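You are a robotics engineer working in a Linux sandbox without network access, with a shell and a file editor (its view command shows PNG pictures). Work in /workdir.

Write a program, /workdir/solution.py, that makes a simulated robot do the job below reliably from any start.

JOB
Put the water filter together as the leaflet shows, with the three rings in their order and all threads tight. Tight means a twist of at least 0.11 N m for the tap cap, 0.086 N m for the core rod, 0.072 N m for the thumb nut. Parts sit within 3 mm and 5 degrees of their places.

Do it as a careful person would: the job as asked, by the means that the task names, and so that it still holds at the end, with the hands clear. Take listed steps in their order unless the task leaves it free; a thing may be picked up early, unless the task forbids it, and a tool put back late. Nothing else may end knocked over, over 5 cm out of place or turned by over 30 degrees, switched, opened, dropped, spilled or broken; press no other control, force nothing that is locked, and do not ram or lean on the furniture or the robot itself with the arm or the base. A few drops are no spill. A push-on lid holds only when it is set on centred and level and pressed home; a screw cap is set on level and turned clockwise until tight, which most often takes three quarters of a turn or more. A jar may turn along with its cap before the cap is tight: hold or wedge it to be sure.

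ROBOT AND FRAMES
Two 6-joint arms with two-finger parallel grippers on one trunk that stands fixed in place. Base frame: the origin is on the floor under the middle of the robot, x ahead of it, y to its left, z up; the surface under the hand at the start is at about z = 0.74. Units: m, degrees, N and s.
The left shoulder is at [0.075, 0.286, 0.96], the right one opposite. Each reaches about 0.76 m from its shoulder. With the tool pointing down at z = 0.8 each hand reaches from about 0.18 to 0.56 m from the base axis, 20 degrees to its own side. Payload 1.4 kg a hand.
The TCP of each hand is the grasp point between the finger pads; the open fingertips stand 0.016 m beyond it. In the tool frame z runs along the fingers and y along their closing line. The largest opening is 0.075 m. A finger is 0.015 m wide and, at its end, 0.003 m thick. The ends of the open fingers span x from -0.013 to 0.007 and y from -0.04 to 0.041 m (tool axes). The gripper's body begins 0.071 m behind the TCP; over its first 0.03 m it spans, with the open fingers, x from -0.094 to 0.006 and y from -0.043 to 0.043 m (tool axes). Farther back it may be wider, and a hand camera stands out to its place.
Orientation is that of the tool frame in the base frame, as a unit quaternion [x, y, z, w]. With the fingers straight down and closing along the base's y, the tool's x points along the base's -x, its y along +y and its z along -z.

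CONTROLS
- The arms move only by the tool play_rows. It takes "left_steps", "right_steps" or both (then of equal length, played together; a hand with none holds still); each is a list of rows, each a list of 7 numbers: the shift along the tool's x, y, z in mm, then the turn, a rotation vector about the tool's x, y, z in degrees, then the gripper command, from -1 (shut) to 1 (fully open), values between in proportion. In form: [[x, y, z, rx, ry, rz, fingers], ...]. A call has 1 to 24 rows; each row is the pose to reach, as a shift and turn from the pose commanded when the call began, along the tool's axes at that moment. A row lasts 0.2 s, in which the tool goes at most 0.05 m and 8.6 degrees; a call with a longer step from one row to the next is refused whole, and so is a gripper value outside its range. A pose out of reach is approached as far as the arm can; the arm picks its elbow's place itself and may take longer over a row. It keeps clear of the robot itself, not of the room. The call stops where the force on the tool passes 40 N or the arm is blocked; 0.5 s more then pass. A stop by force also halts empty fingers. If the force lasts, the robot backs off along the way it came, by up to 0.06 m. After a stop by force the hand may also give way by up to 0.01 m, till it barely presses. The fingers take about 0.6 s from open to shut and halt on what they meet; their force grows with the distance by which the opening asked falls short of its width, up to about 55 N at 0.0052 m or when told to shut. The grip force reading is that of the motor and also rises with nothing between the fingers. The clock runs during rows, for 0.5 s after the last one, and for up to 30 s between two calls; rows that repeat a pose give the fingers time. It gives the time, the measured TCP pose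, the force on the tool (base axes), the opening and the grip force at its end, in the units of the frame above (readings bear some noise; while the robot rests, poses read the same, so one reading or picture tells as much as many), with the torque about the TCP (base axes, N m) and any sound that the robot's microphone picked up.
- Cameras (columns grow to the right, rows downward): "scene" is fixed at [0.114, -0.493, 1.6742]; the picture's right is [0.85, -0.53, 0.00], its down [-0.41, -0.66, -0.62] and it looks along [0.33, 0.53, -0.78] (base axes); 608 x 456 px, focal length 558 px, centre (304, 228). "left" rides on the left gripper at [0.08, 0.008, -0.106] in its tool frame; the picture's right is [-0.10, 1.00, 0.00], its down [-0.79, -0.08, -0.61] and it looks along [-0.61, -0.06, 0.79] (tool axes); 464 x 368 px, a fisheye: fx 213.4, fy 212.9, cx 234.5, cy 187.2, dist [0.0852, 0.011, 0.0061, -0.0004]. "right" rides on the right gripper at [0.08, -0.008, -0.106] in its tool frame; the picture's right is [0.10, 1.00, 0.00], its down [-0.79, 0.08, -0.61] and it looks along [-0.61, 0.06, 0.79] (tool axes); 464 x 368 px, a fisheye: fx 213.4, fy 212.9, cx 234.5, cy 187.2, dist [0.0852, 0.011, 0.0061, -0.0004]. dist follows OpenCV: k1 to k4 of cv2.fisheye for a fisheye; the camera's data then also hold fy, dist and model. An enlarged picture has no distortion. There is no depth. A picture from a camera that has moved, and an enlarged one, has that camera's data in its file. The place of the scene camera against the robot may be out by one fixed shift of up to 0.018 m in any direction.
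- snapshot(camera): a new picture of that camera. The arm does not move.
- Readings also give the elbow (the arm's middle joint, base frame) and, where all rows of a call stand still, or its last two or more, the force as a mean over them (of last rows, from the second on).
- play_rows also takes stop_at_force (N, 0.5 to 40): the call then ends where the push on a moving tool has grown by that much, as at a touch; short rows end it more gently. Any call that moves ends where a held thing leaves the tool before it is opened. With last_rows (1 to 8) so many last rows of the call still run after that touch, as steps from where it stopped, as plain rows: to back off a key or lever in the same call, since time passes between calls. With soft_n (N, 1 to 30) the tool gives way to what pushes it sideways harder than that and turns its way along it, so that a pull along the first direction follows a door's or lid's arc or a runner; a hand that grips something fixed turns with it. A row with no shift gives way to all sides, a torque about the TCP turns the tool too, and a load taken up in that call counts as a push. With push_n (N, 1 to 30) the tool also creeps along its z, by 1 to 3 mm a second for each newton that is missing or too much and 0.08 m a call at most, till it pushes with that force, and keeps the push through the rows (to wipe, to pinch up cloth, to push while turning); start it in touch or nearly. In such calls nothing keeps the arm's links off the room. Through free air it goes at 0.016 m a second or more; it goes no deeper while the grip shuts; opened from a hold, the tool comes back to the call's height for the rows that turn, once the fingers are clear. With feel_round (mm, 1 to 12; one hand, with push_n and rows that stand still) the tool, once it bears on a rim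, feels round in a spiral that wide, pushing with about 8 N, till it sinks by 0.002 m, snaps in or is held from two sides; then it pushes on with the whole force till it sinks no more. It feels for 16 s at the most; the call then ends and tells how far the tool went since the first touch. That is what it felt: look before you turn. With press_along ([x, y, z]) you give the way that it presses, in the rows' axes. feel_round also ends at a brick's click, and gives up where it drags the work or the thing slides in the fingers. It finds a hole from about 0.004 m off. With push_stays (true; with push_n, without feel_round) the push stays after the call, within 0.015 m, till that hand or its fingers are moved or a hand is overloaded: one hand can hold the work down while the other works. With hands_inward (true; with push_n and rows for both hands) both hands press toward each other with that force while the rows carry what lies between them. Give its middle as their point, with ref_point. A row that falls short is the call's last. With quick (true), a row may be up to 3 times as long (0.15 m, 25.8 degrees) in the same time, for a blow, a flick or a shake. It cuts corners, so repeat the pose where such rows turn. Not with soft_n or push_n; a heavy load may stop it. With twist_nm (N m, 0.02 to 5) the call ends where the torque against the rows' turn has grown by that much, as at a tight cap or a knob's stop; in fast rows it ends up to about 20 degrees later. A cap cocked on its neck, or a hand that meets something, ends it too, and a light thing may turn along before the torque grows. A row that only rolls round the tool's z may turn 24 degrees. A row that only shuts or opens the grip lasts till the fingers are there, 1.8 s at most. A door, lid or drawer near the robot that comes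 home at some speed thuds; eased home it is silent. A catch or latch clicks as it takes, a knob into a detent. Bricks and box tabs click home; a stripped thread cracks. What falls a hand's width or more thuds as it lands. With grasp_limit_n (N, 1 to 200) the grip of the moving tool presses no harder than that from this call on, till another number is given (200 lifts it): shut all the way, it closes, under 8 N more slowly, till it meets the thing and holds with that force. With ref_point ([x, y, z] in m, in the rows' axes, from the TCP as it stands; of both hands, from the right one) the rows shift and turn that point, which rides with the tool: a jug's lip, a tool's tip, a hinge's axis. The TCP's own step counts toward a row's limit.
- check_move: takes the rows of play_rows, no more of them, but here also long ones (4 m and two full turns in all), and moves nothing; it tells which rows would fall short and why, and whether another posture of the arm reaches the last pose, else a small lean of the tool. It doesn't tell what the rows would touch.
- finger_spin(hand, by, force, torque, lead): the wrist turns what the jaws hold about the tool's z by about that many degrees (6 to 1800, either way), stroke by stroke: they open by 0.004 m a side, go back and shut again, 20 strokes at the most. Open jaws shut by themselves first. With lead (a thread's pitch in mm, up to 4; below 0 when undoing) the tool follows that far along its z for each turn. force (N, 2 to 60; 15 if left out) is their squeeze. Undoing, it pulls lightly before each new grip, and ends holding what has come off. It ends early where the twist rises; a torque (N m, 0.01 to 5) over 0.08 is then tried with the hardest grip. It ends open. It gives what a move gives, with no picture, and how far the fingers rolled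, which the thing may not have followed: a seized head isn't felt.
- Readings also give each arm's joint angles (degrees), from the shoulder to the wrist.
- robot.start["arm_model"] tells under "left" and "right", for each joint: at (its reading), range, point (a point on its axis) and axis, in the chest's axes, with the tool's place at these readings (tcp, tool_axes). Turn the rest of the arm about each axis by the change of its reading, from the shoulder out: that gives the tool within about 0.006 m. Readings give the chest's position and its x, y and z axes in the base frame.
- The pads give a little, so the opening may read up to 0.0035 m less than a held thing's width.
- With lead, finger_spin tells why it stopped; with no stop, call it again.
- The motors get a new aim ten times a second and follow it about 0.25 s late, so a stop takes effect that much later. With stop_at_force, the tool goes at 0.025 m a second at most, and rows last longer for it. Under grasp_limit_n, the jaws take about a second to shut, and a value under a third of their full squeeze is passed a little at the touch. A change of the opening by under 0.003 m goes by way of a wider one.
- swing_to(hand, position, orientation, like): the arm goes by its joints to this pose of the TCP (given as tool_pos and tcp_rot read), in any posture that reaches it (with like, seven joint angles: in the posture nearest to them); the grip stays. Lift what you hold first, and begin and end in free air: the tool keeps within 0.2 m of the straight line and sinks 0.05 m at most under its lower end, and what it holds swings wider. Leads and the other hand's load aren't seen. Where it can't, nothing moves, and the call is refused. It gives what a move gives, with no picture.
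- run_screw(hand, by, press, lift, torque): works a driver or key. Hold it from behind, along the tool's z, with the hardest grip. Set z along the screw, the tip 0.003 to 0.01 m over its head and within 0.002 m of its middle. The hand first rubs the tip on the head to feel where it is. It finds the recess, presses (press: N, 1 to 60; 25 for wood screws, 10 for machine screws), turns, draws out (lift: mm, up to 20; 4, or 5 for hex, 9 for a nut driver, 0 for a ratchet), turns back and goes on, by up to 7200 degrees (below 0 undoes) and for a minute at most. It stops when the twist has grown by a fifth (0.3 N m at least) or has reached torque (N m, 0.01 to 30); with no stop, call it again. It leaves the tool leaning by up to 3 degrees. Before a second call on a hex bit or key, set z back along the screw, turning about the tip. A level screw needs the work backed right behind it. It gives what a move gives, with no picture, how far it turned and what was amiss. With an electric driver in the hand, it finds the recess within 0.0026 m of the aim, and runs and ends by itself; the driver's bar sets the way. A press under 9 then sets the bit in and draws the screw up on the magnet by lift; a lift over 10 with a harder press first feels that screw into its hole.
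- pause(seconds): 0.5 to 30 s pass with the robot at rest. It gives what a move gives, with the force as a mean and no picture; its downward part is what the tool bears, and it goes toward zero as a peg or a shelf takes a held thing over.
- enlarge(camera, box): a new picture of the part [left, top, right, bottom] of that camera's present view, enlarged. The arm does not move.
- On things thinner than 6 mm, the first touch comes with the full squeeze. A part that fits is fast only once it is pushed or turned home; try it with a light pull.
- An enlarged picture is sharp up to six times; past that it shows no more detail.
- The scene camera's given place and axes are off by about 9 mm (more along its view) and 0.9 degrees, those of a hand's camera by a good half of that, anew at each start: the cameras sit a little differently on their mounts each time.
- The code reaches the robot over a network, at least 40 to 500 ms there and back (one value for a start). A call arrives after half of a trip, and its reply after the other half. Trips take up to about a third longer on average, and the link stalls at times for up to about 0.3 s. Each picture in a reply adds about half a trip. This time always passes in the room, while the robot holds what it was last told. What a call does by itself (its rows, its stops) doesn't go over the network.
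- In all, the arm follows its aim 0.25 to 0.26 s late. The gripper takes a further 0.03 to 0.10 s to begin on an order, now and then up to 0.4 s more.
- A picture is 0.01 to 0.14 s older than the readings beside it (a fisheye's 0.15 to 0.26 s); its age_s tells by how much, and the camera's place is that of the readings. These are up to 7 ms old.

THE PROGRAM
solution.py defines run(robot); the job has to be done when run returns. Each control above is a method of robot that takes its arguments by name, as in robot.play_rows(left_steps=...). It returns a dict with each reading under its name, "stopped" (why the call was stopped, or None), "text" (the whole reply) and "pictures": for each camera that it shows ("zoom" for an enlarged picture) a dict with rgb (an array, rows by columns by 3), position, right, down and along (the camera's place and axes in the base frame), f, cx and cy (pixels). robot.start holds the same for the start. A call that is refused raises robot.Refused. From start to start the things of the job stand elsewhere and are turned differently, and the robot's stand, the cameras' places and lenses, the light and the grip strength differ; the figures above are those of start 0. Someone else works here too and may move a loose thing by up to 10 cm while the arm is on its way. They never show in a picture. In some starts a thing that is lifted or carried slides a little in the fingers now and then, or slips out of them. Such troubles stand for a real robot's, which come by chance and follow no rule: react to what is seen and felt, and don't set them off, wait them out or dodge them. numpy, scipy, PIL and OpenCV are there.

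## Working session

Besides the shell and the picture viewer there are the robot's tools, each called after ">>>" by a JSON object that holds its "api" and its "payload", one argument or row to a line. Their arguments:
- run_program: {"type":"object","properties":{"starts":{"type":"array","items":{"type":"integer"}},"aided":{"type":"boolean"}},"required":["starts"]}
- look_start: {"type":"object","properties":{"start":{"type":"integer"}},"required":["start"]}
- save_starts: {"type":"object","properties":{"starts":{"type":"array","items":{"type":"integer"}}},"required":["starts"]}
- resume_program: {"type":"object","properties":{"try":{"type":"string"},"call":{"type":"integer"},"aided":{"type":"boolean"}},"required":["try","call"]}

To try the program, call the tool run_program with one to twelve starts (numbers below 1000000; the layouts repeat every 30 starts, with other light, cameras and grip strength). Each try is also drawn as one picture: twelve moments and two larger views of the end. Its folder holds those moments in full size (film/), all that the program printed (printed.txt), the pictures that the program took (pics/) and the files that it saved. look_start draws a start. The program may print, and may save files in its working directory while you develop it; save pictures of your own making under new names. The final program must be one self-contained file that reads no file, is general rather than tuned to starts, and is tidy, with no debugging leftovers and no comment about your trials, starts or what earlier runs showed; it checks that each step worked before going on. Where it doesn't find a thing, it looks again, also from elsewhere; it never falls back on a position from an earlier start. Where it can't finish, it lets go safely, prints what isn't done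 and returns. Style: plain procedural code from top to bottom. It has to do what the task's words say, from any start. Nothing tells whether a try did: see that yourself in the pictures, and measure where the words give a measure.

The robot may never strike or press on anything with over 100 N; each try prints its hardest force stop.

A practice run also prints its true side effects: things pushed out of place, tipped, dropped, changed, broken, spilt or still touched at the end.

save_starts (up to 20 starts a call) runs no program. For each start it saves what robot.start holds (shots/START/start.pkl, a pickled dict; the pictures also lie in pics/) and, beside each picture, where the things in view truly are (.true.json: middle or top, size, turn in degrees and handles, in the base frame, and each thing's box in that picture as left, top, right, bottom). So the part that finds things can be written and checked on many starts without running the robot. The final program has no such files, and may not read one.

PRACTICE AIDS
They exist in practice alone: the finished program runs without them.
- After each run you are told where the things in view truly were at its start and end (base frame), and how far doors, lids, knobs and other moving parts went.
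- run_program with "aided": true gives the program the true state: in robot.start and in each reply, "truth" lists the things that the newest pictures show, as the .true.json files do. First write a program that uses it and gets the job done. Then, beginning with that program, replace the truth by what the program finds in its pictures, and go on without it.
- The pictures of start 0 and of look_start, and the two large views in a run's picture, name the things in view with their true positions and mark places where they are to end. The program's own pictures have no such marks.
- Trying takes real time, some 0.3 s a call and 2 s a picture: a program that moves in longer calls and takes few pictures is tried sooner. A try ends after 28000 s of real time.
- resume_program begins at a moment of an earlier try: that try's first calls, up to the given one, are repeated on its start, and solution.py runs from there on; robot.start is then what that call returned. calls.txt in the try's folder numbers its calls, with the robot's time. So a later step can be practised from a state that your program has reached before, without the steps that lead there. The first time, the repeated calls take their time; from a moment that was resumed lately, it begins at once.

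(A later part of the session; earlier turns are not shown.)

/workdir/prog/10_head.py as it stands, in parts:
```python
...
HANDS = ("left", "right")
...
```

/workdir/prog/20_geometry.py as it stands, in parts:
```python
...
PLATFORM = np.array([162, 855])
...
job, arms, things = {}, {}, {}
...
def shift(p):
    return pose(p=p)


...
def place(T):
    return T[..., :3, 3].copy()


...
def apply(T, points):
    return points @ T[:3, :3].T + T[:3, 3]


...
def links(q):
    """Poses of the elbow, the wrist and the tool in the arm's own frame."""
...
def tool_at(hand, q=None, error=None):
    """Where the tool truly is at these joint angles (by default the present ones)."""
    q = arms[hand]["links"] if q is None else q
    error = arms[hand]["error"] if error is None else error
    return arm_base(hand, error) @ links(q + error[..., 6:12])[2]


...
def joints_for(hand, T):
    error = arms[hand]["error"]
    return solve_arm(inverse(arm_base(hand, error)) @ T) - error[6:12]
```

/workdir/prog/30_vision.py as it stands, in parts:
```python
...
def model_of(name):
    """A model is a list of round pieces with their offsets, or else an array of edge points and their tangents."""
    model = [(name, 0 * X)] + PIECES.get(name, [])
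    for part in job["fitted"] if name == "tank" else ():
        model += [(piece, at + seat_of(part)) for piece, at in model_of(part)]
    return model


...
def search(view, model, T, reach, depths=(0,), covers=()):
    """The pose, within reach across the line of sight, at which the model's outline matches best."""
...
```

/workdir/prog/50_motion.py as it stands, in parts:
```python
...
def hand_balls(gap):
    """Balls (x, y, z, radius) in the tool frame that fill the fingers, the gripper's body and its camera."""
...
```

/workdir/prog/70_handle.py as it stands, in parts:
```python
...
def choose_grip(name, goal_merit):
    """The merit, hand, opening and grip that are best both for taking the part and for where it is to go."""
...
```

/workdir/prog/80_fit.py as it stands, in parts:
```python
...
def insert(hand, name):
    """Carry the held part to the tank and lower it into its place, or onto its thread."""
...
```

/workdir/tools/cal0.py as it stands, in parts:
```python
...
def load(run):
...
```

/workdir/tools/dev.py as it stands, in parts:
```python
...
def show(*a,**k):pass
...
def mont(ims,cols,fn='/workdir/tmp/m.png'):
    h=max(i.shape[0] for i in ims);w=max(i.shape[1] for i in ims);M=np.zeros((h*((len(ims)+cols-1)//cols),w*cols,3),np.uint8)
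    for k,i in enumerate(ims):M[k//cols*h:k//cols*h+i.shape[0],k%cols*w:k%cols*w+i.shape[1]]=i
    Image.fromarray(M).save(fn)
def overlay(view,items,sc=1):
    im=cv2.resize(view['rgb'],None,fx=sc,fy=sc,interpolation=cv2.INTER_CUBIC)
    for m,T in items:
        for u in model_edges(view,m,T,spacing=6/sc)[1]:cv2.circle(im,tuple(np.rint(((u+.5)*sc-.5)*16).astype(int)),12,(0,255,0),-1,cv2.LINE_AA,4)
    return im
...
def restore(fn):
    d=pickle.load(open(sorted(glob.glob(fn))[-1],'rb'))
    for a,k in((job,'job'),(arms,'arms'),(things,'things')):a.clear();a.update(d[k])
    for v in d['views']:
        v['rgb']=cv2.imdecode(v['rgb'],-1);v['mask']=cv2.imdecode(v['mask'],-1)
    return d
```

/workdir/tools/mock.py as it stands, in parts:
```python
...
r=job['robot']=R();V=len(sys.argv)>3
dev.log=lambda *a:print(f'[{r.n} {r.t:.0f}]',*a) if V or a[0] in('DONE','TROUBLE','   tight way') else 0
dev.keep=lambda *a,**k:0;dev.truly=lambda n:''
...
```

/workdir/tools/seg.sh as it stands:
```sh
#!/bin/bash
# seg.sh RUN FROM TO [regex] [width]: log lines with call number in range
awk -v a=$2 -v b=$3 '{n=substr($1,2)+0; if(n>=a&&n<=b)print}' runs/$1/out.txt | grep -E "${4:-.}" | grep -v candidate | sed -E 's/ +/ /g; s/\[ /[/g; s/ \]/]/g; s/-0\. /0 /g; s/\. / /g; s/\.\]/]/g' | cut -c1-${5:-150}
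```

```bash
cd /workdir && cat > tools/strokes.py <<'E'
# strokes.py RUNGLOB : compact list of strokes: turned(!=stopped)/height/rel
import sys,glob,re
for r in sorted(glob.glob('runs/'+sys.argv[1])):
    name=None;out=[]
    for l in open(r+'/out.txt'):
        m=re.search(r'grip (cap|rod|nut)',l)
        if m:name=m[1]
        if ' wind ' in l and name in sys.argv[2:]:out.append('\n'+r[5:]+' '+name+':')
        m=re.search(r'stroke (\S+) (True|False) (\S+) .*?(?:T \[\s*\S+\s+\S+\s+(\S+?)\s*\] rel (\d+).*)?$',l)
        if m and name in sys.argv[2:]:out.append(f"{float(m[1]):.0f}{'!'*(m[2]=='False')}"+(f"/{float(m[4]):.0f}/{m[5]}" if m[4] else ''))
    s=' '.join(out)
    for line in s.split('\n'):
        w=line.split()
        if w:print(' '.join(w[:4]+['..']+w[-8:] if len(w)>13 else w))
E
python tools/strokes.py '020_start[2-8]' cap rod nut;python tools/strokes.py '020_start11' cap rod nut; grep -h "DONE" runs/020_start[278]/out.txt | sed -E 's/ +/ /g' | cut -c1-70
```

```text
020_start2 cap: 48/68/333 149/67/233 .. 746/64/355 806/64/296 846/63/256 906/63/196 946/63/156 1005/62/97 1045/62/57 1078!/62/25
020_start2 cap: 1080!/62/22 1085!/62/17 1087!/62/15
020_start2 rod: 70/158/104 210/158/325 .. 2027/151/307 2129/151/205 2131!/151/203 2141!/151/193 2165/151/171 2174!/151/165 2175!/151/164 2177!/151/163
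020_start2 nut: 59/229/228 178/229/109 .. 1977/223/107 2097/222/347 2130/222/313 2159!/222/285 2217/222/266 2219!/222/267 2221!/222/266 2222!/222/266
020_start3 cap: 28/68/79 97/67/9 .. 783/64/46 842/63/347 902/63/287 961/63/227 1021/62/168 1071!/62/117 1073!/62/115 1075!/62/113
020_start3 rod: 99/158/85 279/158/265 .. 1538/153/86 1718/153/267 1898/152/87 2078/151/267 2129/151/216 2169!/151/176 2173!/151/174 2175!/151/174
020_start4 cap: 38/68/245 98/67/186 .. 689/64/327 749/64/277 809/64/230 869/63/198 929/63/164 988/63/125 1048/63/100 1080/63/102
020_start4 cap:
020_start4 cap:
020_start4 cap:
020_start4 cap:
020_start4 cap:
020_start5 cap: 28/69/271 88/68/211 .. 690/64/331 745/64/276 804/64/216 864/63/157 924/63/99 984/63/38 1044/62/339 1080/62/302
020_start5 cap: 1102/62/280 1105!/62/279 1107!/62/277 1109!/62/276
020_start5 rod: 90/159/104 269/158/284 .. 1708/153/285 1888/152/105 2068/152/285 2130/151/224 2188/151/173 2210!/151/172 2217!/151/172 2219!/151/172
020_start6 cap: 80/68/134 249/67/326 .. 749/64/187 809/63/129 868/63/71 920/63/19 979/63/319 1037/62/261 1074!/62/224 1078/62/220
020_start7 cap: 79/68/344 239/67/183 .. 840/63/304 881/63/264 941/63/204 1000/62/145 1041/62/105 1071!/62/74 1073!/62/73 1075!/62/71
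020_start7 rod: 90/158/91 270/158/271 .. 1888/152/89 2068/152/268 2130/151/207 2188/151/166 2242!/151/164 2250!/151/163 2251!/151/164 2252!/151/163
020_start7 nut: 79/229/308 239/229/147 .. 1677/224/145 1837/223/345 1997/222/184 2130/222/51 2156/222/24 2167!/222/13 2169!/222/13 2175!/222/11
020_start8 cap: 29/68/132 89/67/73 .. 808/63/74 868/63/14 927/63/315 987/62/255 1047/62/196 1069!/62/172 1071!/62/170 1074!/62/168
020_start8 rod: 100/159/82 280/158/262 .. 1720/153/260 1900/152/80 2080/151/259 2130/151/210 2188/151/158 2236!/151/151 2237!/151/152 2240!/151/152
020_start8 nut: 79/229/265 249/229/95 .. 1607/224/177 1777/223/7 1946/223/198 2116/222/28 2130/222/14 2184!/222/328 2188!/222/328 2191!/222/328
020_start11 cap: 79/68/325 239/67/167 .. 719/64/46 779/64/347 839/63/287 879/64/247 939/63/188 999/62/129 1039/62/89 1077!/62/54
020_start11 cap: 1079!/62/53 1082!/62/50 1085!/62/47
[109 150] DONE plunger T [-0.5 0.7 46. ] rel 306 tilt 0 tank [373 61] 
[181 285] DONE cap T [-0.6 0.7 62. ] rel 15 tilt 0 tank [373 62] -45/0
[206 312] DONE deck T [ 0.4 0. 129. ] rel 273 tilt 0 tank [373 62] -45
[265 362] DONE gasket T [ -2.5 0. 139. ] rel 235 tilt 0 tank [373 62] 
[351 535] DONE rod T [ -1.1 -0.6 151. ] rel 163 tilt 0 tank [370 65] -
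[384 570] DONE red ring T [ -0.3 1.5 151. ] rel 135 tilt 0 tank [370 6
[410 605] DONE yellow ring T [ -0.3 0.1 171. ] rel 201 tilt 0 tank [37
[437 635] DONE black ring T [ -1.1 -0.6 191. ] rel 172 tilt 0 tank [37
[500 685] DONE sleeve T [ 1.1 0.1 148. ] rel 57 tilt 0 tank [371 66] -
[525 714] DONE plate T [ 1.1 0.1 213. ] rel 60 tilt 0 tank [371 66] -4
[638 922] DONE nut T [ 0.4 0.4 222. ] rel 266 tilt 0 tank [364 67] -44
[670 958] DONE upper tank T [ -2.5 0.4 139. ] rel 84 tilt 1 tank [364 
[700 987] DONE lid T [ -2.5 0.4 250. ] rel 272 tilt 0 tank [364 67] -4
[87 123] DONE plunger T [-0.3 -0.5 46. ] rel 63 tilt 0 tank [364 -29] 
[146 247] DONE cap T [-0.2 -0.4 62. ] rel 71 tilt 0 tank [367 -28] -50
[173 275] DONE deck T [ 0.3 -0.6 129. ] rel 290 tilt 0 tank [367 -28] 
[198 302] DONE gasket T [ -0.4 0.1 139. ] rel 339 tilt 0 tank [367 -28
[267 463] DONE rod T [ -0.4 0.1 151. ] rel 163 tilt 0 tank [365 -28] -
[293 493] DONE red ring T [ 0.3 -0.6 151. ] rel 350 tilt 0 tank [365 -
[315 520] DONE yellow ring T [ -0.4 0.1 171. ] rel 186 tilt 0 tank [36
[338 546] DONE black ring T [ -1.2 0.7 191. ] rel 170 tilt 0 tank [365
[361 574] DONE sleeve T [ -1.2 0.7 148. ] rel 169 tilt 0 tank [365 -28
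[388 603] DONE plate T [ -0.4 0.1 213. ] rel 203 tilt 0 tank [365 -28]
[457 754] DONE nut T [ -0.4 0.5 222. ] rel 11 tilt 0 tank [364 -28] -4
[485 788] DONE upper tank T [ -1.1 -0.3 139. ] rel 180 tilt 0 tank [36
[508 813] DONE lid T [ -1.7 -1. 250. ] rel 281 tilt 0 tank [364 -28] -
[112 163] DONE plunger T [ 0.2 -0. 46. ] rel 92 tilt 0 tank [338 -27] 
[198 334] DONE cap T [ 0.2 -1.3 62. ] rel 168 tilt 0 tank [338 -33] -4
[219 362] DONE deck T [ 0.4 -0.8 129. ] rel 297 tilt 0 tank [338 -33] 
[255 404] DONE gasket T [ -1. -0.8 139. ] rel 167 tilt 0 tank [338 -33
[319 557] DONE rod T [ -0.3 -0.1 151. ] rel 152 tilt 0 tank [339 -33] 
[347 592] DONE red ring T [ -1.8 -0.2 151. ] rel 301 tilt 0 tank [339 
[371 623] DONE yellow ring T [ -1.1 0.6 171. ] rel 68 tilt 0 tank [339
[400 657] DONE black ring T [ -0.3 -0.1 191. ] rel 32 tilt 0 tank [339
[447 706] DONE sleeve T [ 0.4 -0.8 148. ] rel 344 tilt 0 tank [339 -33
[500 766] DONE plate T [ -1. -0.8 213. ] rel 332 tilt 0 tank [339 -33]
[577 930] DONE nut T [ -0.3 -0.1 222. ] rel 328 tilt 0 tank [340 -32] 
[622 983] DONE upper tank T [ -0.3 -0.1 139. ] rel 263 tilt 0 tank [34
[650 1016] DONE lid T [ -1.8 -0.2 250. ] rel 288 tilt 0 tank [340 -32]
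```

```bash
cd /workdir && for r in 013_start12 015_start18 015_start9 015_start1; do echo == $r; grep -E "stroke|bite|tight" runs/$r/out.txt | sed -E 's/ +/ /g' | cut -c1-190 | sed -n '5,9p'; done
```

```text
== 013_start12
== 015_start18
[120 190] stroke 628.24 True [0.12, -0.01, 0.08] [-1.3 2.7 0.2] TRUE cap [ 255. -138. 805.] in tank [108.1 0.7 65. ] yaw -23.0 tilt 0 tankyaw -57.0
[129 202] stroke 669.18 True [-0.13, 0.25, 0.1] [-1.2 0.9 -0.2] TRUE cap [ 258. -138. 804.] in tank [107.9 -0.8 64. ] yaw -63.0 tilt 0 tankyaw -55.0
[130 204] stroke 676.16 False [-0.05, 0.25, -0.06] [-1.8 3. -0.6] TRUE cap [ 257. -136. 804.] in tank [108.1 0.7 64. ] yaw -70.0 tilt 0 tankyaw -57.0
[131 208] stroke 714.44 True [0.01, -0.03, 0.07] [-1.2 3.2 -0.4] TRUE cap [ 258. -136. 804.] in tank [107.6 -0.1 64. ] yaw -108.0 tilt 0 tankyaw -57.0
[132 212] stroke 752.82 True [0.25, -0.11, 0.06] [-0.9 2.1 -1. ] TRUE cap [ 258. -137. 804.] in tank [107.6 -0.1 64. ] yaw -147.0 tilt 0 tankyaw -57.0
== 015_start9
== 015_start1
[126 175] stroke 134.27 True [-0.1, -0.4, 0.07] [-3.8 7.1 -0.5] TRUE cap [253. -93. 807.] in tank [107.5 -0.4 67. ] yaw 98.0 tilt 0 tankyaw -50.0
[135 185] stroke 191.27 True [-0.29, -0.22, 0.13] [-5. 9.3 -0.7] TRUE cap [249. -78. 807.] in tank [108. -0.2 67. ] yaw 38.0 tilt 0 tankyaw -53.0
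[144 195] stroke 248.03 True [0.25, -0.17, 0.07] [-5. 5.6 -0.9] TRUE cap [246. -70. 807.] in tank [107.9 -0.8 67. ] yaw -25.0 tilt 0 tankyaw -55.0
[153 205] stroke 304.74 True [-0.17, -0.33, 0.12] [-7.5 10.3 -2.3] TRUE cap [251. -52. 806.] in tank [107.9 0. 66. ] yaw -86.0 tilt 0 tankyaw -58.0
[162 214] stroke 360.83 True [-0.17, -0.1, 0.1] [ 0.6 6.1 -0.8] TRUE cap [260. -47. 806.] in tank [107.9 -0.8 66. ] yaw -104.0 tilt 0 tankyaw -55.0
```

```bash
cd /workdir
grep -h "sight" runs/020_start*/out.txt | grep -v TROUBLE | sed -E 's/.*sight ([a-z ]+) \[.*\] ([0-9.]+) ([0-9.]+)/\1:\2\/\3/' | sort | awk -F: '{a[$1]=a[$1]" "$2}END{for(k in a)print k,a[k]}' | sed 's/0\././g'; tools/seg.sh 020_start0 66 95 'sight|grip'; grep "candidate plunger" runs/020_start0/out.txt | head -5
```

```text
rod  .42/.99 .45/1.0 .49/.99 .5/.96 .51/.99
red ring  .4/.0 .56/.95 .57/.95 .61/.9 .62/.89 .64/.93 .65/.97 .66/.92 .66/.98 .68/.93
cap  .52/.99 .57/.99 .59/.98 .59/.99 .6/1.0 .62/.97 .62/.98 .62/1.0 .63/.99 .63/1.0 .66/.99 .67/1.0
upper tank  .18/1.0 .69/1.0 .71/1.0 .77/1.0
nut  .62/.97 .68/.97 .7/.6 .77/.99 .86/.93 .87/.73 .9/1.0
tank  .52/.59 .52/.6 .52/.63 .53/.71 .54/.73 .54/.79 .55/.63 .56/.65 .57/.69 .57/.73 .57/.79 .59/.64 .59/.68 .6/.71 .6/.79 .61/.68 .61/.74 .61/.79 .63/.8 .63/.8 .65/.69 .66/.74 .67/.69 .69/.77
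lid  .72/.99 .74/.99 .75/.99
plate  .85/.99 .87/.98 .89/.96 .89/.99 .91/.98
gasket  .05/.0 .06/.0 .85/.98 .85/.99 .85/1.0 .88/1.0 .88/1.0 .88/1.0 .88/1.0 .89/1.0 .9/.89 .9/1.0 .92/.98 .93/1.0
plunger  .03/.45 .04/.5 .28/1.0 .29/.97 .29/.99 .29/1.0 .31/.02 .31/.1 .32/.01 .32/.03 .33/.01 .34/.0 .49/1.0 .59/1.0 .6/1.0 .6/1.0 .61/1.0 .62/1.0 .65/.99 .65/1.0 .65/1.0 .68/1.0 .71/1.0 .73/1.0
deck  .16/.92 .67/1.0 .72/.98 .72/.99 .75/.99 .76/.99 .82/1.0
yellow ring  .57/.93 .6/.92 .64/.98 .65/.95 .66/.95 .66/.98 .68/.92 .68/.97
sleeve  .77/.96 .81/.71 .82/.7 .83/.61 .85/.78 .86/.81 .88/.79
black ring  .55/1.0 .56/.99 .57/1.0 .59/1.0 .69/1.0
[69 97] sight tank [0 2 3.3] [0.1 -0.2] 0.56 0.65
[69 97] grip plunger 4.1 left 31 pitch, yaw, side, ahead 5 -70 1 1.79
[73 104] sight plunger [1.6 -1.1 2.3] [-0.2 0] 0.31 0.1
[92 119] grip plunger 4.12 left 31 pitch, yaw, side, ahead 5 -70 1 1.79
[94 124] sight plunger [0 -0.1 1.4] [0.1 0.2] 0.32 0.03
[42 28]    candidate plunger 0.61 [316.8 -70.8 740.5]  
[74 104]    candidate plunger 0.33 [443.4  33.2 743. ]  had
[74 104]    candidate plunger 0.31 [423.7  30.9 741.9]  had
[74 104]    candidate plunger 0.24 [479.6  41.9 742.5]  had
[74 104]    candidate plunger 0.23 [493.8  43.8 740.6]  had
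```

```bash
cd /workdir && cat > tools/show.py <<'E'
# show.py COLS SIZE pkl[:view] ... : montage of kept views with fitted overlays
from dev import *
ims=[]
for a in sys.argv[3:]:
    g,_,k=a.partition(':')
    for f in sorted(glob.glob('runs/'+g+'*.pkl'))[:1 if k.endswith('f') else 99]:
        d=restore(f);n=os.path.basename(f)[6:-4].split('_',1)[-1].replace('_',' ');v=d['views'][int(k.rstrip('fn') or -1)]
        it=[(model_of(n),d['T'])] if 'T' in d and 'n' not in k else []
        if 'tank' in d and 'n' not in k:it.append((model_of('tank'),d['tank']))
        im=overlay(v,it);s=int(sys.argv[2])/im.shape[1];im=cv2.resize(im,None,fx=s,fy=s,interpolation=cv2.INTER_AREA)
        cv2.putText(im,f[14:-4],(3,12),0,.4,(255,0,255),1);ims.append(im)
mont(ims,int(sys.argv[1]))
E
python tools/show.py 4 300 '020_start0/k*sight_plunger:f' '020_start1/k*sight_plunger:f' '020_start7/k0151_sight' '020_start8/k0583_sight'
```

```text
(no output)
```

View /workdir/tmp/m.png

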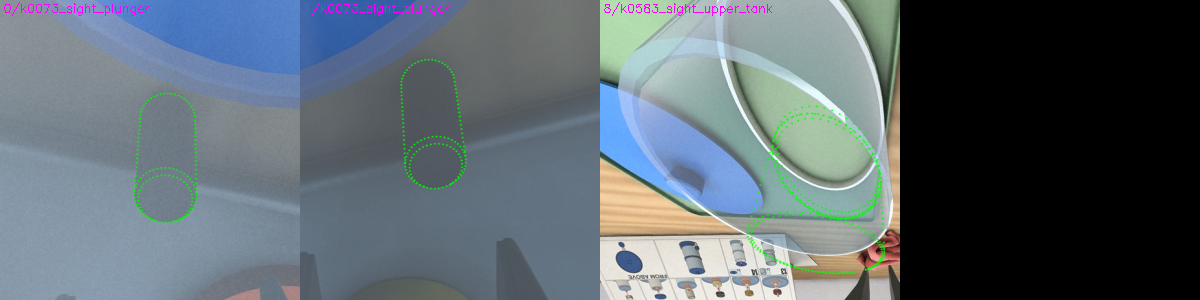

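```bash
cd /workdir && tools/seg.sh 020_start3 292 324 'sight|grip|shut|TROUBLE|line up|##|above|lower|seen|pressed' 140; echo; tools/seg.sh 020_start4 34 68 '##|grip|park|TROUBLE|tight' 230; echo; tools/seg.sh 020_start11 46 58 '##|grip|park|TROUBLE|sight|shut' 230;  tools/seg.sh 020_start11 214 221 '##|grip|park|TROUBLE|sight' 230
```

```text
[293 467] grip red ring 4.27 right 63 pitch, yaw, side, ahead 21 90 1 2.0
[297 472] sight red ring [-3.1 0.8 2.9] [-0.4 0.2] 0.64 0.93
[302 481] shut red ring 46.0 22.3 T [242.5 149.5 0] rel 83 tilt 0 tank [330 13] -46/0
[302 481] TROUBLE the fingers missed the red ring
[306 484] sight red ring [-1.8 0.5 0.2] [-0.4 0.1] 0.66 0.92
[306 484] grip red ring 4.27 right 63 pitch, yaw, side, ahead 21 90 1 2.0
[309 486] sight red ring [0.3 0 -0.2] [-0.4 0.1] 0.61 0.9
[314 496] shut red ring 45.8 20.3 T [241 149.5 0] rel 85 tilt 0 tank [330 13] -46/0
[316 501] ## play_rows ['heard: thud']
[318 501] line up red ring in hand [-5.9 10.1 -6.4] [-5.4 7.3] 0.18
[318 501] TROUBLE the red ring is not seen in the fingers
[322 504] sight red ring [9.8 -0.9 -7] [0.1 -0.3] 0.4 0.0

[37 44] grip cap 2.96 right 51 pitch, yaw, side, ahead 35 140 1 1.59
[37 44] grip black ring 4.38 left 63 pitch, yaw, side, ahead 21 -50 1 2.0
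[37 44] grip yellow ring 4.38 right 63 pitch, yaw, side, ahead 21 20 1 2.0
[37 44] grip deck 4.38 left 47 pitch, yaw, side, ahead 21 -30 1 2.0
[37 44] grip cap 4.67 right 51 pitch, yaw, side, ahead 21 70 1 2.3
[37 44] park cap right [430 -440 740]
[38 78] ## play_rows ["right hand out of reach, approached as far as the arm can: row 9 (row 9: the arm would meet the robot's body; short by 0.005 m and 1.0 degrees)"]
[38 78] TROUBLE the right hand was stopped on its way
[38 78] grip cap 2.96 right 51 pitch, yaw, side, ahead 35 140 1 1.59
[38 78] grip black ring 4.38 left 63 pitch, yaw, side, ahead 21 -50 1 2.0
[38 78] grip yellow ring 4.38 right 63 pitch, yaw, side, ahead 21 20 1 2.0
[38 78] grip deck 4.38 left 47 pitch, yaw, side, ahead 21 -30 1 2.0
[38 78] grip cap 4.67 right 51 pitch, yaw, side, ahead 21 70 1 2.3
[38 78] park cap right [430 -440 740]
[52 101] tank grip 3.97 left 34 21 -60
[52 101] tank grip 3.99 right 34 21 20
[64 124] grip plunger 4.33 left 31 pitch, yaw, side, ahead 13 -80 1 1.95
[66 132] ## play_rows ["left hand out of reach, approached as far as the arm can: row 15 (row 15: the arm would meet the robot's body; short by 0.008 m and 0.0 degrees)"]
[66 132] TROUBLE the left hand was stopped on its way
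[66 132] grip plunger 4.33 left 31 pitch, yaw, side, ahead 13 -80 1 1.95

[47 62] sight gasket [6.2 10.6 -2.6] [0 -0] 0.85 0.98
[50 67] shut gasket 54.7 20.3 T [200 56.9 0] rel 357 tilt 0 tank [440 29] -89/0
[53 73] ## play_rows ["right hand out of reach, approached as far as the arm can: row 1 (row 1: the arm would meet the robot's body; short by 0.006 m and 0.0 degrees)"]
[53 73] TROUBLE the right hand was stopped on its way
[53 73] grip gasket -7.62 left 75 pitch, yaw, side, ahead 21 -180 1 2.0
[53 73] grip plate -7.62 left 75 pitch, yaw, side, ahead 21 -180 1 2.0
[53 73] grip black ring 4.32 right 63 pitch, yaw, side, ahead 28 60 1 1.96
[53 73] grip gasket 4.68 right 75 pitch, yaw, side, ahead 21 60 1 2.3
[53 73] park gasket right [290 -500 740]
[57 79] sight gasket [3.7 12.3 4.3] [0.6 0.4] 0.05 0.0
[58 79] TROUBLE the gasket is not where it was
[217 309] grip gasket 4.34 right 75 pitch, yaw, side, ahead 21 -50 1 1.96
[220 315] sight gasket [7.7 -8.9 -0.2] [0.2 -0] 0.9 1.0
[221 316] ## play_rows ["right hand out of reach, approached as far as the arm can: row 3 (row 3: the arm would meet the robot's body; short by 0.011 m and 0.0 degrees)"]
[221 316] TROUBLE the right hand was stopped on its way
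[221 316] grip gasket 4.34 right 75 pitch, yaw, side, ahead 21 -50 1 1.96
```

```bash
cd /workdir && ls runs/020_start3/k0{29,30,31,32}*; python tools/show.py 4 300 '020_start3/k029*sight' '020_start3/k030*sight' '020_start3/k031*line' '020_start3/k031*unseen:0' '020_start3/k031*unseen:1' '020_start3/k032*sight' '020_start7/k015*sight'
```

```text
runs/020_start3/k0293_done_rod.pkl
runs/020_start3/k0297_sight_red_ring.pkl
runs/020_start3/k0302_trouble.pkl
runs/020_start3/k0306_sight_red_ring.pkl
runs/020_start3/k0309_sight_red_ring.pkl
runs/020_start3/k0318_trouble.pkl
runs/020_start3/k0318_unseen_red_ring.pkl
runs/020_start3/k0322_sight_red_ring.pkl
```

View /workdir/tmp/m.png

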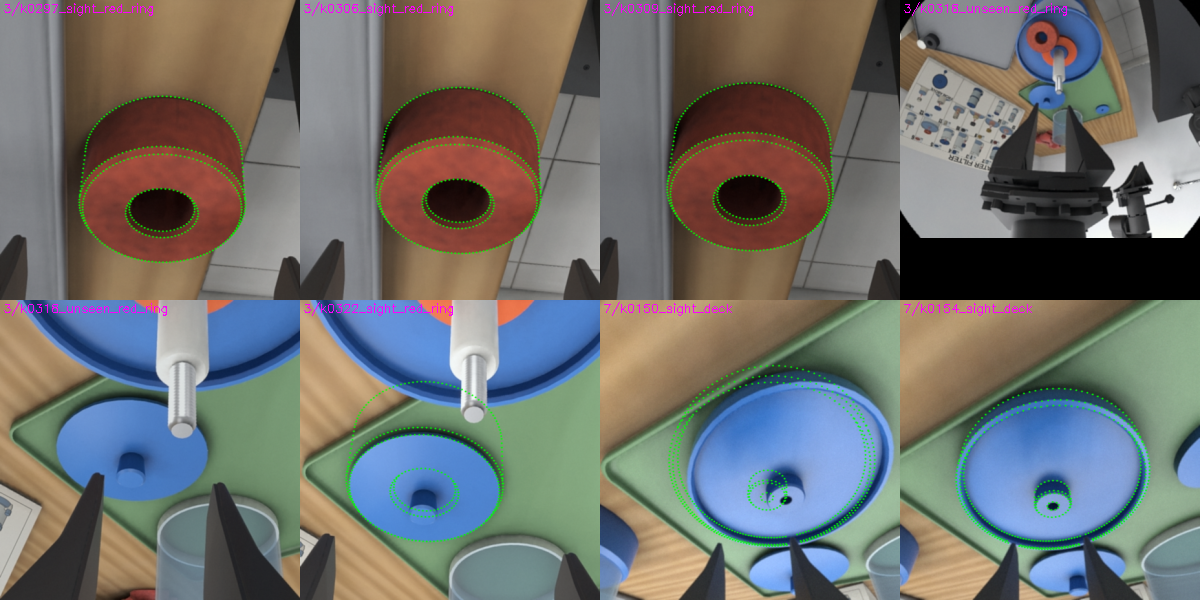

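```bash
cd /workdir && grep -h " shut " runs/020_start*/out.txt | sed -E 's/.*shut ([a-z ]+) ([0-9.]+) ([0-9.]+).*/\1:\2\/\3/' | python -c "
import sys,collections,numpy as np
d=collections.defaultdict(list)
for l in sys.stdin:
    k,v=l.strip().split(':');d[k].append([float(x) for x in v.split('/')])
for k,v in d.items():
    v=np.array(v);print(k,len(v),np.sort(v[:,0]) if len(v)<12 else np.percentile(v[:,0],[0,10,50,90,100]).round(1),'F',v[:,1].min(),v[:,1].max())
"; python - <<'E'
import pickle
for f in ('k0318_unseen_red_ring','k0322_sight_red_ring'):
    d=pickle.load(open('runs/020_start3/'+f+'.pkl','rb'));r=d['job']['reply'];print(r['right_finger_gap'],r['right_gripper_force'],r['stopped'],[k for k in r if not k.startswith(('left','right'))])
E
sed -n '314,319p' runs/020_start3/calls.txt | cut -c1-200; grep -h "##" runs/020_start*/out.txt | sed -E 's/.*## //; s/[0-9.]+/N/g' | cut -c1-170 | sort | uniq -c | sort -rn
```

```text
nut 51 [28.8 28.8 29.  29.3 29.5] F 23.5 27.1
tank 12 [15.5 15.6 15.7 15.8 15.9] F 20.5 24.9
sleeve 5 [54.7 54.8 54.8 54.8 54.9] F 19.9 24.7
gasket 6 [54.6 54.7 54.8 55.  55.  55.1] F 20.3 24.6
plate 4 [53.7 54.3 54.6 54.9] F 19.8 24.4
plunger 11 [10.7 10.8 10.8 10.8 10.9 10.9 10.9 11.  11.  11.  11. ] F 21.1 26.4
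cap 218 [30.6 30.7 31.  31.1 31.3] F 25.1 31.4
deck 6 [26.8 26.8 27.  27.  27.3 27.3] F 19.7 24.4
yellow ring 6 [42.5 42.7 42.9 43.  43.  43.3] F 19.2 24.4
rod 70 [14.6 14.7 14.8 14.9 15.2] F 37.0 46.2
red ring 7 [42.  42.4 42.5 42.8 43.1 45.8 46. ] F 20.3 25.0
black ring 4 [42.2 42.2 42.6 43.1] F 21.0 24.7
upper tank 3 [2.8 3.1 3.1] F 49.1 55.1
lid 3 [24.8 24.8 24.9] F 21.0 25.1
0.0275 0.0 None ['stopped', 'text', 'time', 'chest position', 'chest axes', 'heard', 'truth']
0.0557 0.1 None ['stopped', 'text', 'time', 'chest position', 'chest axes', 'truth']
314 495.7 s play_rows
315 496.8 s play_rows
316 501.1 s play_rows
317 501.2 s snapshot
318 501.4 s enlarge
319 503.2 s play_rows
     61 play_rows ['stopped in row N (right hand): the torque grew by the amount asked; the commanded pose is now the measured one']
      9 play_rows ["right hand out of reach, approached as far as the arm can: row N (row N: the arm would meet the robot's body; short by N m and N degrees)"]
      1 play_rows ['heard: thud']
      1 play_rows ["left hand out of reach, approached as far as the arm can: row N (row N: the arm would meet the robot's body; short by N m and N degrees)"]
```

```bash
cd /workdir && cat tools/moved.py; python tools/moved.py '020_start*' | cut -c1-200
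```

```text
# moved.py RUNGLOB : things that changed place without being handled
exec(open('/workdir/tools/dev.py').read())
for r in sorted(glob.glob('/workdir/runs/'+sys.argv[1])):
    last={};s=int(r.split('start')[1])%30
    for f in glob.glob(f'/workdir/shots/{s}/pics/*.true.json'):
        j=json.load(open(f));j=j if isinstance(j,list) else j.get('things',j)
        for t in j:
            if t['name'] in NM:last[NM[t['name']]]=np.array(t['centre'])*1000
    touched=set()
    for f in sorted(glob.glob(r+'/k*.pkl')):
        d=pickle.load(open(f,'rb'))
        for n,t in d['truth'].items():
            p=np.array(t['centre'])*1000
            if n in last and n not in touched and np.linalg.norm(p-last[n])>12:print(r[14:],os.path.basename(f),n,last[n],p-last[n],t['tilt'])
            last[n]=p
        if '_sight_' in f:touched.add(f.split('_sight_')[1][:-4].replace('_',' '))
020_start3 k0318_trouble.pkl black ring [ 337. -184.  754.] [294.   1.   0.] 0
020_start3 k0318_trouble.pkl nut [ 478. -164.  754.] [183. -41.   0.] 0
020_start7 k0150_sight_deck.pkl deck [410. 167. 755.] [-5. 30.  0.] 0
020_start8 k0583_sight_upper_tank.pkl upper tank [522. 319. 803.] [-56.  13.   0.] 0
```

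```bash
cd /workdir && cat exp/body1.py; cat runs/019_start0/out.txt | cut -c1-200 | head -30; cat > tmp/a.py <<'E'
import sys;sys.path.insert(0,'tools')
from dev import *
for f in sorted(glob.glob('runs/020_start11/k*trouble.pkl')):
    d=restore(f)
    if 'body' not in job['reply']['text']:continue
    a=arms['right'];b=hand_balls(a['gap'])
    T=shift(place(a['base']))@links(a['q'])[2];Tt=shift(place(a['base']))@links(a['q']+a['error'][6:12])[2]
    c=apply(T,b[:,:3]);g=np.linalg.norm(np.maximum(c[:,::2]-PLATFORM,0),axis=1)-b[:,3];k=g.argmin()
    print(f[-17:-12],a['q'].round(),place(T),'ball',b[k],c[k],g[k].round(),'true',apply(Tt,b[k,:3]))
print(a['error'])
E
python tmp/a.py
```

```text
def experiment(robot):
    set_up(robot);out=[]
    for y,xs in((-150,(150,190,220,250,280)),(-20,(190,240)),(-440,(200,250))):
      for x in xs:
        for yaw in(-60,0,30,60,90,130):
            for pitch in(-15,5,21,35,46):
                T=np.array([stance('right',x,y,z,yaw,pitch) for z in np.linspace(230,23,24)])
                steps=inverse(read_pose(robot.start,'right'))@T
                try:r=robot.check_move(right_steps=np.c_[place(steps),turn_of(steps),np.zeros(24)].tolist())['text']
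                except robot.Refused as e:r='REF '+str(e)
                out.append((x,y,yaw,pitch,T,r))
    pickle.dump(out,open('body.pkl','wb'));keep('start')
[270 0] real 224.32 cpu 1.12
k0053 [-39.  14. 141.  10.  -5.   4.] [ 256.9 -476.   777.2] ball [  88.    0. -116.   20.] [ 178.52 -390.11  864.84] -1.0 true [ 206.5  -396.83  862.86]
k0221 [-39.  13. 142.  10.  -5.   5.] [ 253.  -469.7  777.9] ball [  88.    0. -116.   20.] [ 174.78 -383.85  865.72] -3.0 true [ 201.46 -389.5   862.1 ]
k0226 [-39.  13. 141.  10.  -5.   5.] [ 256.8 -474.5  779.5] ball [  88.    0. -116.   20.] [ 178.85 -387.98  866.9 ] 1.0 true [ 205.4  -393.71  863.27]
k0231 [-39.  14. 141.  10.  -5.   5.] [ 256.5 -474.7  776.7] ball [  88.    0. -116.   20.] [ 178.66 -388.84  864.84] -1.0 true [ 205.12 -394.56  860.99]
k0235 [-39.  14. 141.  10.  -5.   5.] [ 257.3 -475.5  778.2] ball [  88.    0. -116.   20.] [ 178.7  -389.37  865.4 ] -0.0 true [ 205.14 -395.1   861.72]
k0239 [-39.  14. 141.  10.  -5.   5.] [ 256.9 -475.3  777.6] ball [  88.    0. -116.   20.] [ 178.47 -389.22  865.01] -1.0 true [ 204.91 -394.97  861.3 ]
k0244 [-39.  14. 141.  10.  -5.   5.] [ 256.9 -475.5  777.6] ball [  88.    0. -116.   20.] [ 178.88 -389.58  865.53] -0.0 true [ 205.29 -395.36  861.8 ]
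[ 0.19 -4.04 -4.33 -0.61 -0.95 -0.01 -0.04  1.32 -2.85 -2.6   0.94  5.09  0.06  0.22 -0.01]
```

```bash
cd /workdir && grep -H "tight way" runs/020_start*/out.txt | sed -E 's/runs.020_start//; s/.out.txt://; s/ +/ /g' | awk '{printf "%s; ", $0}' | sed 's/tight way//g'; echo; tools/seg.sh 020_start5 357 357 'grip' | head -1;  tools/seg.sh 020_start2 384 398 'grip|tight|shut'; cat > tmp/a.py <<'E'
import sys;sys.path.insert(0,'tools')
from dev import *
import dev
d=restore('runs/020_start5/k0357_trouble.pkl')
v,hand,gap,held=choose_grip('black ring',fit_merit)
T=shift(35*Z)@shift(place(things['black ring']['pose']))@held
for h in HANDS:print(h,place(tool_at(h)),arms[h]['q'])
print(joints_for(hand,T))
for n in things:print(n,place(things[n]['pose']),end=';')
E
python tmp/a.py
```

```text
11[201 296]  -2.43 [19.4 15. ]; 2[217 326]  -1.24 [13.7 17.9]; 2[359 546]  -4.76 [12.4 15.7]; 2[385 575]  -3.75 [40. 22.]; 2[392 587]  -14.87 [20.9 15.7]; 2[393 588]  -13.55 [16.8 15.7]; 2[394 589]  -11.42 [14.2 15.7]; 2[507 697]  -2.2 [12.2 15.1]; 5[331 571]  -1.73 [22.4 22.6]; 5[357 607]  -15.4 [18.9 2.3]; 5[357 607]  -15.4 [18.9 2.3]; 5[357 607]  -15.4 [18.9 2.3]; 5[357 607]  -15.4 [18.9 2.3]; 5[357 607]  -15.4 [18.9 2.3]; 5[357 607]  -15.4 [18.9 2.3]; 7[293 493]  -1.66 [22.4 22.6]; 7[299 504]  -3.28 [23.5 15.7]; 7[370 587]  -6.29 [20.7 15.1]; 8[347 592]  -0.78 [22.2 22.6]; 8[455 721]  -11.48 [13.7 15.1]; 
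[357 607] grip black ring 3.27 right 55 pitch, yaw, side, ahead 13 100 1 1.74
[384 570] grip yellow ring 4.34 left 63 pitch, yaw, side, ahead 28 -50 1 1.96
[385 575] tight way -3.75 [40 22]
[391 586] shut yellow ring 42.7 24.4 T [98.8 206.1 4] rel 181 tilt 0 tank [370 66] -43/0
[392 587] tight way -14.87 [20.9 15.7]
[393 588] tight way -13.55 [16.8 15.7]
[394 589] tight way -11.42 [14.2 15.7]
  grip black ring 3.2705128518682742 right 55 pitch, yaw, side, ahead 13 100 1 1.7444145887722946
left [ 271.22  420.78 1008.55] [ 23.22  -4.49 101.65  77.16  -3.16  53.14]
right [352.43 -27.44 967.7 ] [43.04 18.07 86.23 52.7  -0.92  1.07]
[ 55.4   20.63 123.4   24.29  10.35 -45.64]
plate [298.2  327.65 742.52];nut [ 245.32 -438.91  740.07];sleeve [242.88  39.17 740.32];lid [454.58 168.43 744.09];black ring [240.92 -39.67 740.44];upper tank [454.97 325.52 744.66];tank [360.19 -23.35 740.  ];
```

```bash
cd /workdir && tools/seg.sh 020_start13 54 126 'grip|lower|above|TROUBLE|pressed|line up|shut' 110 | sed 's/ rel [0-9]*//' | head -32; python tools/show.py 4 300 '020_start13/k006*line' '020_start13/k0074_stuck' 
```

```text
[58 103] shut plunger 11.0 22.4 T [-83.8 314.7 4] tilt 1 tank [333 -33] -46/0
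[62 108] line up plunger in hand [1.8 0.6 -1] [-1.3 0] 0.72
[65 111] line up plunger in hand [0 0.1 -0.1] [-0.4 0.1] 0.72
[66 113] above (0, 0) [0.4 -0.2 72.7] T [1.6 -1.3 73] tilt 1 tank [333 -33] -46/0
[67 114] lower 63 [-1.1 -0.4 62.9] T [0.9 -0.6 63] tilt 2 tank [333 -33] -46/0
[68 116] lower 46.0 [-1.4 -0.2 49.7] T [0.9 -0.6 51] tilt 2 tank [333 -33] -46/0
[70 120] lower 46.0 [-1.7 -0.1 49.8] T [0.2 0.1 51] tilt 2 tank [333 -33] -46/0
[72 125] lower 46.0 [-1.9 -0.3 49.6] T [-0.5 -0.7 50] tilt 2 tank [333 -33] -46/0
[74 125] TROUBLE the plunger does not go all the way down
[78 128] line up plunger in hand [-0.1 0.1 -0.1] [0.1 -0] 0.71
[81 131] line up plunger in hand [0 0 -0] [-0.2 -0.1] 0.69
[83 134] above (0, 0) [0.4 0.1 71.5] T [1.6 -1.3 72] tilt 2 tank [333 -33] -46/0
[84 135] lower 63 [-0.4 0 64.4] T [0.9 0.8 65] tilt 2 tank [333 -33] -46/0
[85 137] lower 46.0 [-1.1 0.4 49.9] T [0.9 -0.6 50] tilt 3 tank [333 -33] -46/0
[87 141] lower 46.0 [-1 0.1 49.8] T [0.9 -0.6 50] tilt 2 tank [333 -33] -46/0
[89 146] lower 46.0 [-1.4 0.4 49.8] T [0.2 0.1 50] tilt 2 tank [333 -33] -46/0
[91 146] TROUBLE the plunger does not go all the way down
[95 150] line up plunger in hand [-0.1 0 0] [0.4 -0.1] 0.71
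[98 152] line up plunger in hand [0 0 0] [0.1 -0.2] 0.7
[100 155] above (0, 0) [0.2 -0.6 73.6] T [0.9 -0.6 74] tilt 2 tank [333 -33] -46/0
[101 157] lower 63 [-1 0.2 66.1] T [0.9 0.8 66] tilt 2 tank [333 -33] -46/0
[102 158] lower 46.0 [-1.5 -0.4 49.7] T [0.9 -0.6 50] tilt 2 tank [333 -33] -46/0
[104 163] lower 46.0 [-1.4 -0.1 49.7] T [0.2 0.1 50] tilt 2 tank [333 -33] -46/0
[106 167] lower 46.0 [-1.3 -0.2 49.8] T [0.2 0.1 50] tilt 2 tank [333 -33] -46/0
[108 167] TROUBLE the plunger does not go all the way down
[112 171] line up plunger in hand [0 0.1 -0.1] [0.1 -0.1] 0.7
[115 173] line up plunger in hand [0 0 0] [-0.4 0.1] 0.68
[116 175] above (0, 0) [0.7 -0.5 72.4] T [2.3 -0.6 72] tilt 1 tank [333 -33] -46/0
[117 177] lower 63 [-0.5 -0.4 62.1] T [0.9 -0.6 63] tilt 2 tank [333 -33] -46/0
[118 178] lower 46.0 [-1.1 -0.1 49.5] T [0.9 -0.6 50] tilt 2 tank [333 -33] -46/0
[120 183] lower 46.0 [-0.6 0.1 49.3] T [0.9 -0.6 50] tilt 2 tank [333 -33] -46/0
[121 184] pressed [-0.4 0.1 48.9] T [0.9 -0.6 50] tilt 2 tank [333 -33] -46/0
```

View /workdir/tmp/m.png

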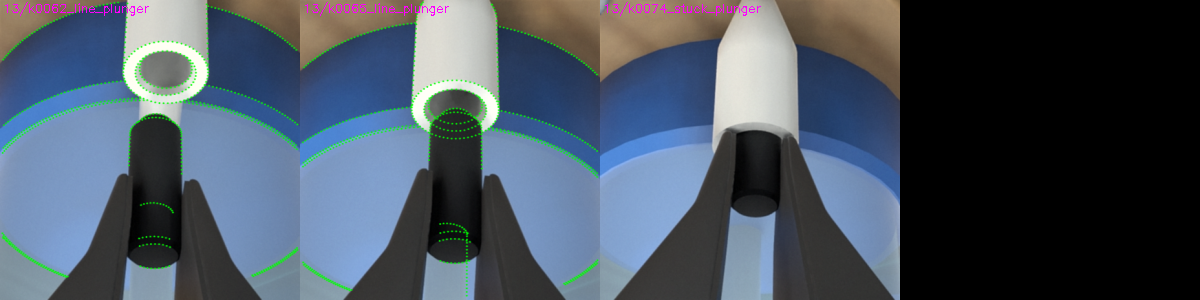

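```bash
cd /workdir && cat > tools/pecks.py <<'E'
# pecks.py RUNGLOB : pecks per part and run, seconds per part
import sys,glob,re,collections
P=collections.defaultdict(list)
for r in sorted(glob.glob('runs/'+sys.argv[1])):
    n=0;t0=None
    for l in open(r+'/out.txt'):
        if ' above ' in l:n+=1
        m=re.search(r' (\d+)\] DONE ([a-z ]+?)( T|\s*$)',l)
        if m:P[m[2]].append(f"{r.split('start')[1]}:{n}/{int(m[1])-t0 if t0 else m[1]}");n=0;t0=int(m[1])
for k,v in P.items():print(k,*v)
E
python tools/pecks.py '020_*'; cat tools/refine.py
```

```text
plunger 11:1/160 12:1/125 13:4/187 2:1/150 3:1/120 4:1/165 5:1/122 6:2/130 7:1/123 8:1/163
cap 11:1/125 2:1/135 3:1/151 5:1/184 7:1/124 8:1/171
deck 11:1/24 2:1/27 3:1/27 5:1/36 7:1/28 8:1/28
gasket 2:4/50 3:1/26 5:2/39 7:1/27 8:2/42
rod 2:1/173 3:1/143 5:1/155 7:1/161 8:1/153
red ring 2:2/35 5:1/35 7:1/30 8:1/35
yellow ring 2:1/35 5:1/36 7:1/27 8:1/31
black ring 2:1/30 7:1/26 8:1/34
sleeve 2:5/50 7:1/28 8:3/49
plate 2:1/29 7:1/29 8:4/60
nut 2:4/208 7:1/151 8:2/164
upper tank 2:1/36 7:1/34 8:2/53
lid 2:1/29 7:1/25 8:1/33
# refine.py PART RUNGLOB [section] : bias of line-up vs truth, then bundle-refine the section with truth as depth prior
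exec(open('/workdir/tools/dev.py').read())
def data(name,runs):
    out=[]
    for f in sorted(sum((glob.glob(f"/workdir/runs/{r}/k*_line_{name.replace(' ','_')}.pkl") for r in runs.split(',')),[])):
        d=restore(f);t=d['truth'][name];k=true_pose(d['truth']['tank'])
        if t['tilt']>8 or d['truth']['tank']['tilt']>0:continue
        cov=[(model_of(name),d['T'])]+others('tank')
        tank,sc,_=fit(d['views'],model_of('tank'),d['tank'],(5,1,3),(1.2,0.8),cov)
        mid=np.array(t['centre'])*1000;ax=seat_of(name)*[1,1,0]
        ref=apply(k,ax)
        for n in(['plunger'] if ax[0] else ['rod']):
            if n in job['fitted']:ref=place(true_pose(d['truth'][n]))*[1,1,0]+740*Z
        rel=k[:3,:3].T@(mid-ref)+ax
        out.append(dict(f=f,view=d['views'][-1],T=d['T'],tank=tank,want=apply(tank,rel),rel=rel,h=t['size'][2]*500,sc=sc))
    return out
def report(name,D,each=False):
    E=[]
    for e in D:
        e['T'],s,_=fit([e['view']],model_of(name),e['T'],(3,3,0.01),(2,1.2,0.8,0.8))
        err=apply(e['T'],e['h']*Z)-e['want'];ray=unit(e['want']-place(e['view']['pose']));fw=unit(ray*[1,1,0])
        E.append([err@fw,err@np.cross(Z,fw),err[2],np.degrees(np.arcsin(-ray[2])),s,e['sc']])
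        if each:print('  ',e['f'][14:38],np.array(E[-1]))
    print(name,len(E),'fwd,side,z,elev,score mean',np.mean(E,0),'sd',np.std(E,0)[:3])
def bundle(name,D,piece,iters=5):
    S0=np.array(SECTION[piece],float)
    for it in range(iters):
        S=np.array(SECTION[piece],float);n=S.size;key=[next(j for j in range(len(S)) if (S0[j]==S0[i]).all()) for i in range(len(S))]
        pw=np.where(np.c_[S0[:,0]==0,(S0[:,1]==0)|(S0[:,0]==0)],1e9,1/0.5**2).ravel();HH=np.diag(pw);bb=pw*(S0-S).ravel();keepers=[]
        for e in D:
            v,T=e['view'],e['T'];p,uv,nn=model_edges(v,model_of(name),T,(),4);where,st=edges_near(v,uv,nn,5)
            w=apply(T,p);al=(project(v,w+0.01*np.eye(4,3)[:,None])*nn).sum(2);sl=100*(al[:3]-al[3]).T
            J=np.c_[sl,np.radians(np.cross(w-place(T),sl))];like=st*np.exp(-0.5*(where/1.2)**2);tot=like.sum(1);wt=tot/(tot+0.25)/1.5**2;res=(like*where).sum(1)/(tot+1e-9)
            rz=np.c_[np.hypot(p[:,0],p[:,1]),p[:,2]];a=S[:-1];ab=np.diff(S,axis=0);t=np.clip(((rz[:,None]-a)*ab).sum(2)/(ab**2).sum(1),0,1);dist=np.linalg.norm(a+t[...,None]*ab-rz[:,None],axis=2);k=dist.argmin(1);i=np.arange(len(k));t=t[i,k];on=dist[i,k]<0.01
            g=np.c_[(sl*(unit(p*[1,1,0])@T[:3,:3].T)).sum(1),sl@T[:3,2]]*on[:,None];G=np.zeros((len(p),len(S),2));np.add.at(G,(i,np.take(key,k)),g*(1-t)[:,None]);np.add.at(G,(i,np.take(key,k+1)),g*t[:,None]);G=G.reshape(len(p),-1)
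            mid=apply(T,e['h']*Z);P=np.c_[np.eye(3),np.radians(np.cross(np.eye(3),mid-place(T)).T)];m=e['want']-mid;pk=1/0.3**2/(1+m@m/9)
            A=J.T@(J*wt[:,None])+P.T@P*pk+np.diag([0,0,0,.1,.1,1e3]);B=J.T@(G*wt[:,None]);ba=J.T@(wt*res)+P.T@m*pk;Ai=np.linalg.inv(A)
            HH+=G.T@(G*wt[:,None])-B.T@Ai@B;bb+=G.T@(wt*res)-B.T@Ai@ba;keepers.append((e,Ai,B,ba))
        ds=np.linalg.solve(HH,bb)
        for e,Ai,B,ba in keepers:
            s=Ai@(ba-B@ds);e['T']=pose((turn(s[3:])@e['T'])[:3,:3],place(e['T'])+s[:3])
        S=(S+ds.reshape(-1,2))[key]
        for i in range(len(S)-1):
            if S0[i,1]==S0[i+1,1]:S[i,1]=S[i+1,1]=np.average(S[i:i+2,1],weights=S[i:i+2,0]+1e-9)
        SECTION[piece]=[tuple(x) for x in S[key].round(2).tolist()]
    print(piece,SECTION[piece])
if __name__=='__main__':
    for name in sys.argv[1].split(','):
        if len(sys.argv)>3:SECTION[name]=eval(sys.argv[3])
        D=data(name,sys.argv[2]);report(name,D)
        for piece,_ in model_of(name):bundle(name,D,piece)
        report(name,D,os.environ.get('EACH'))
```

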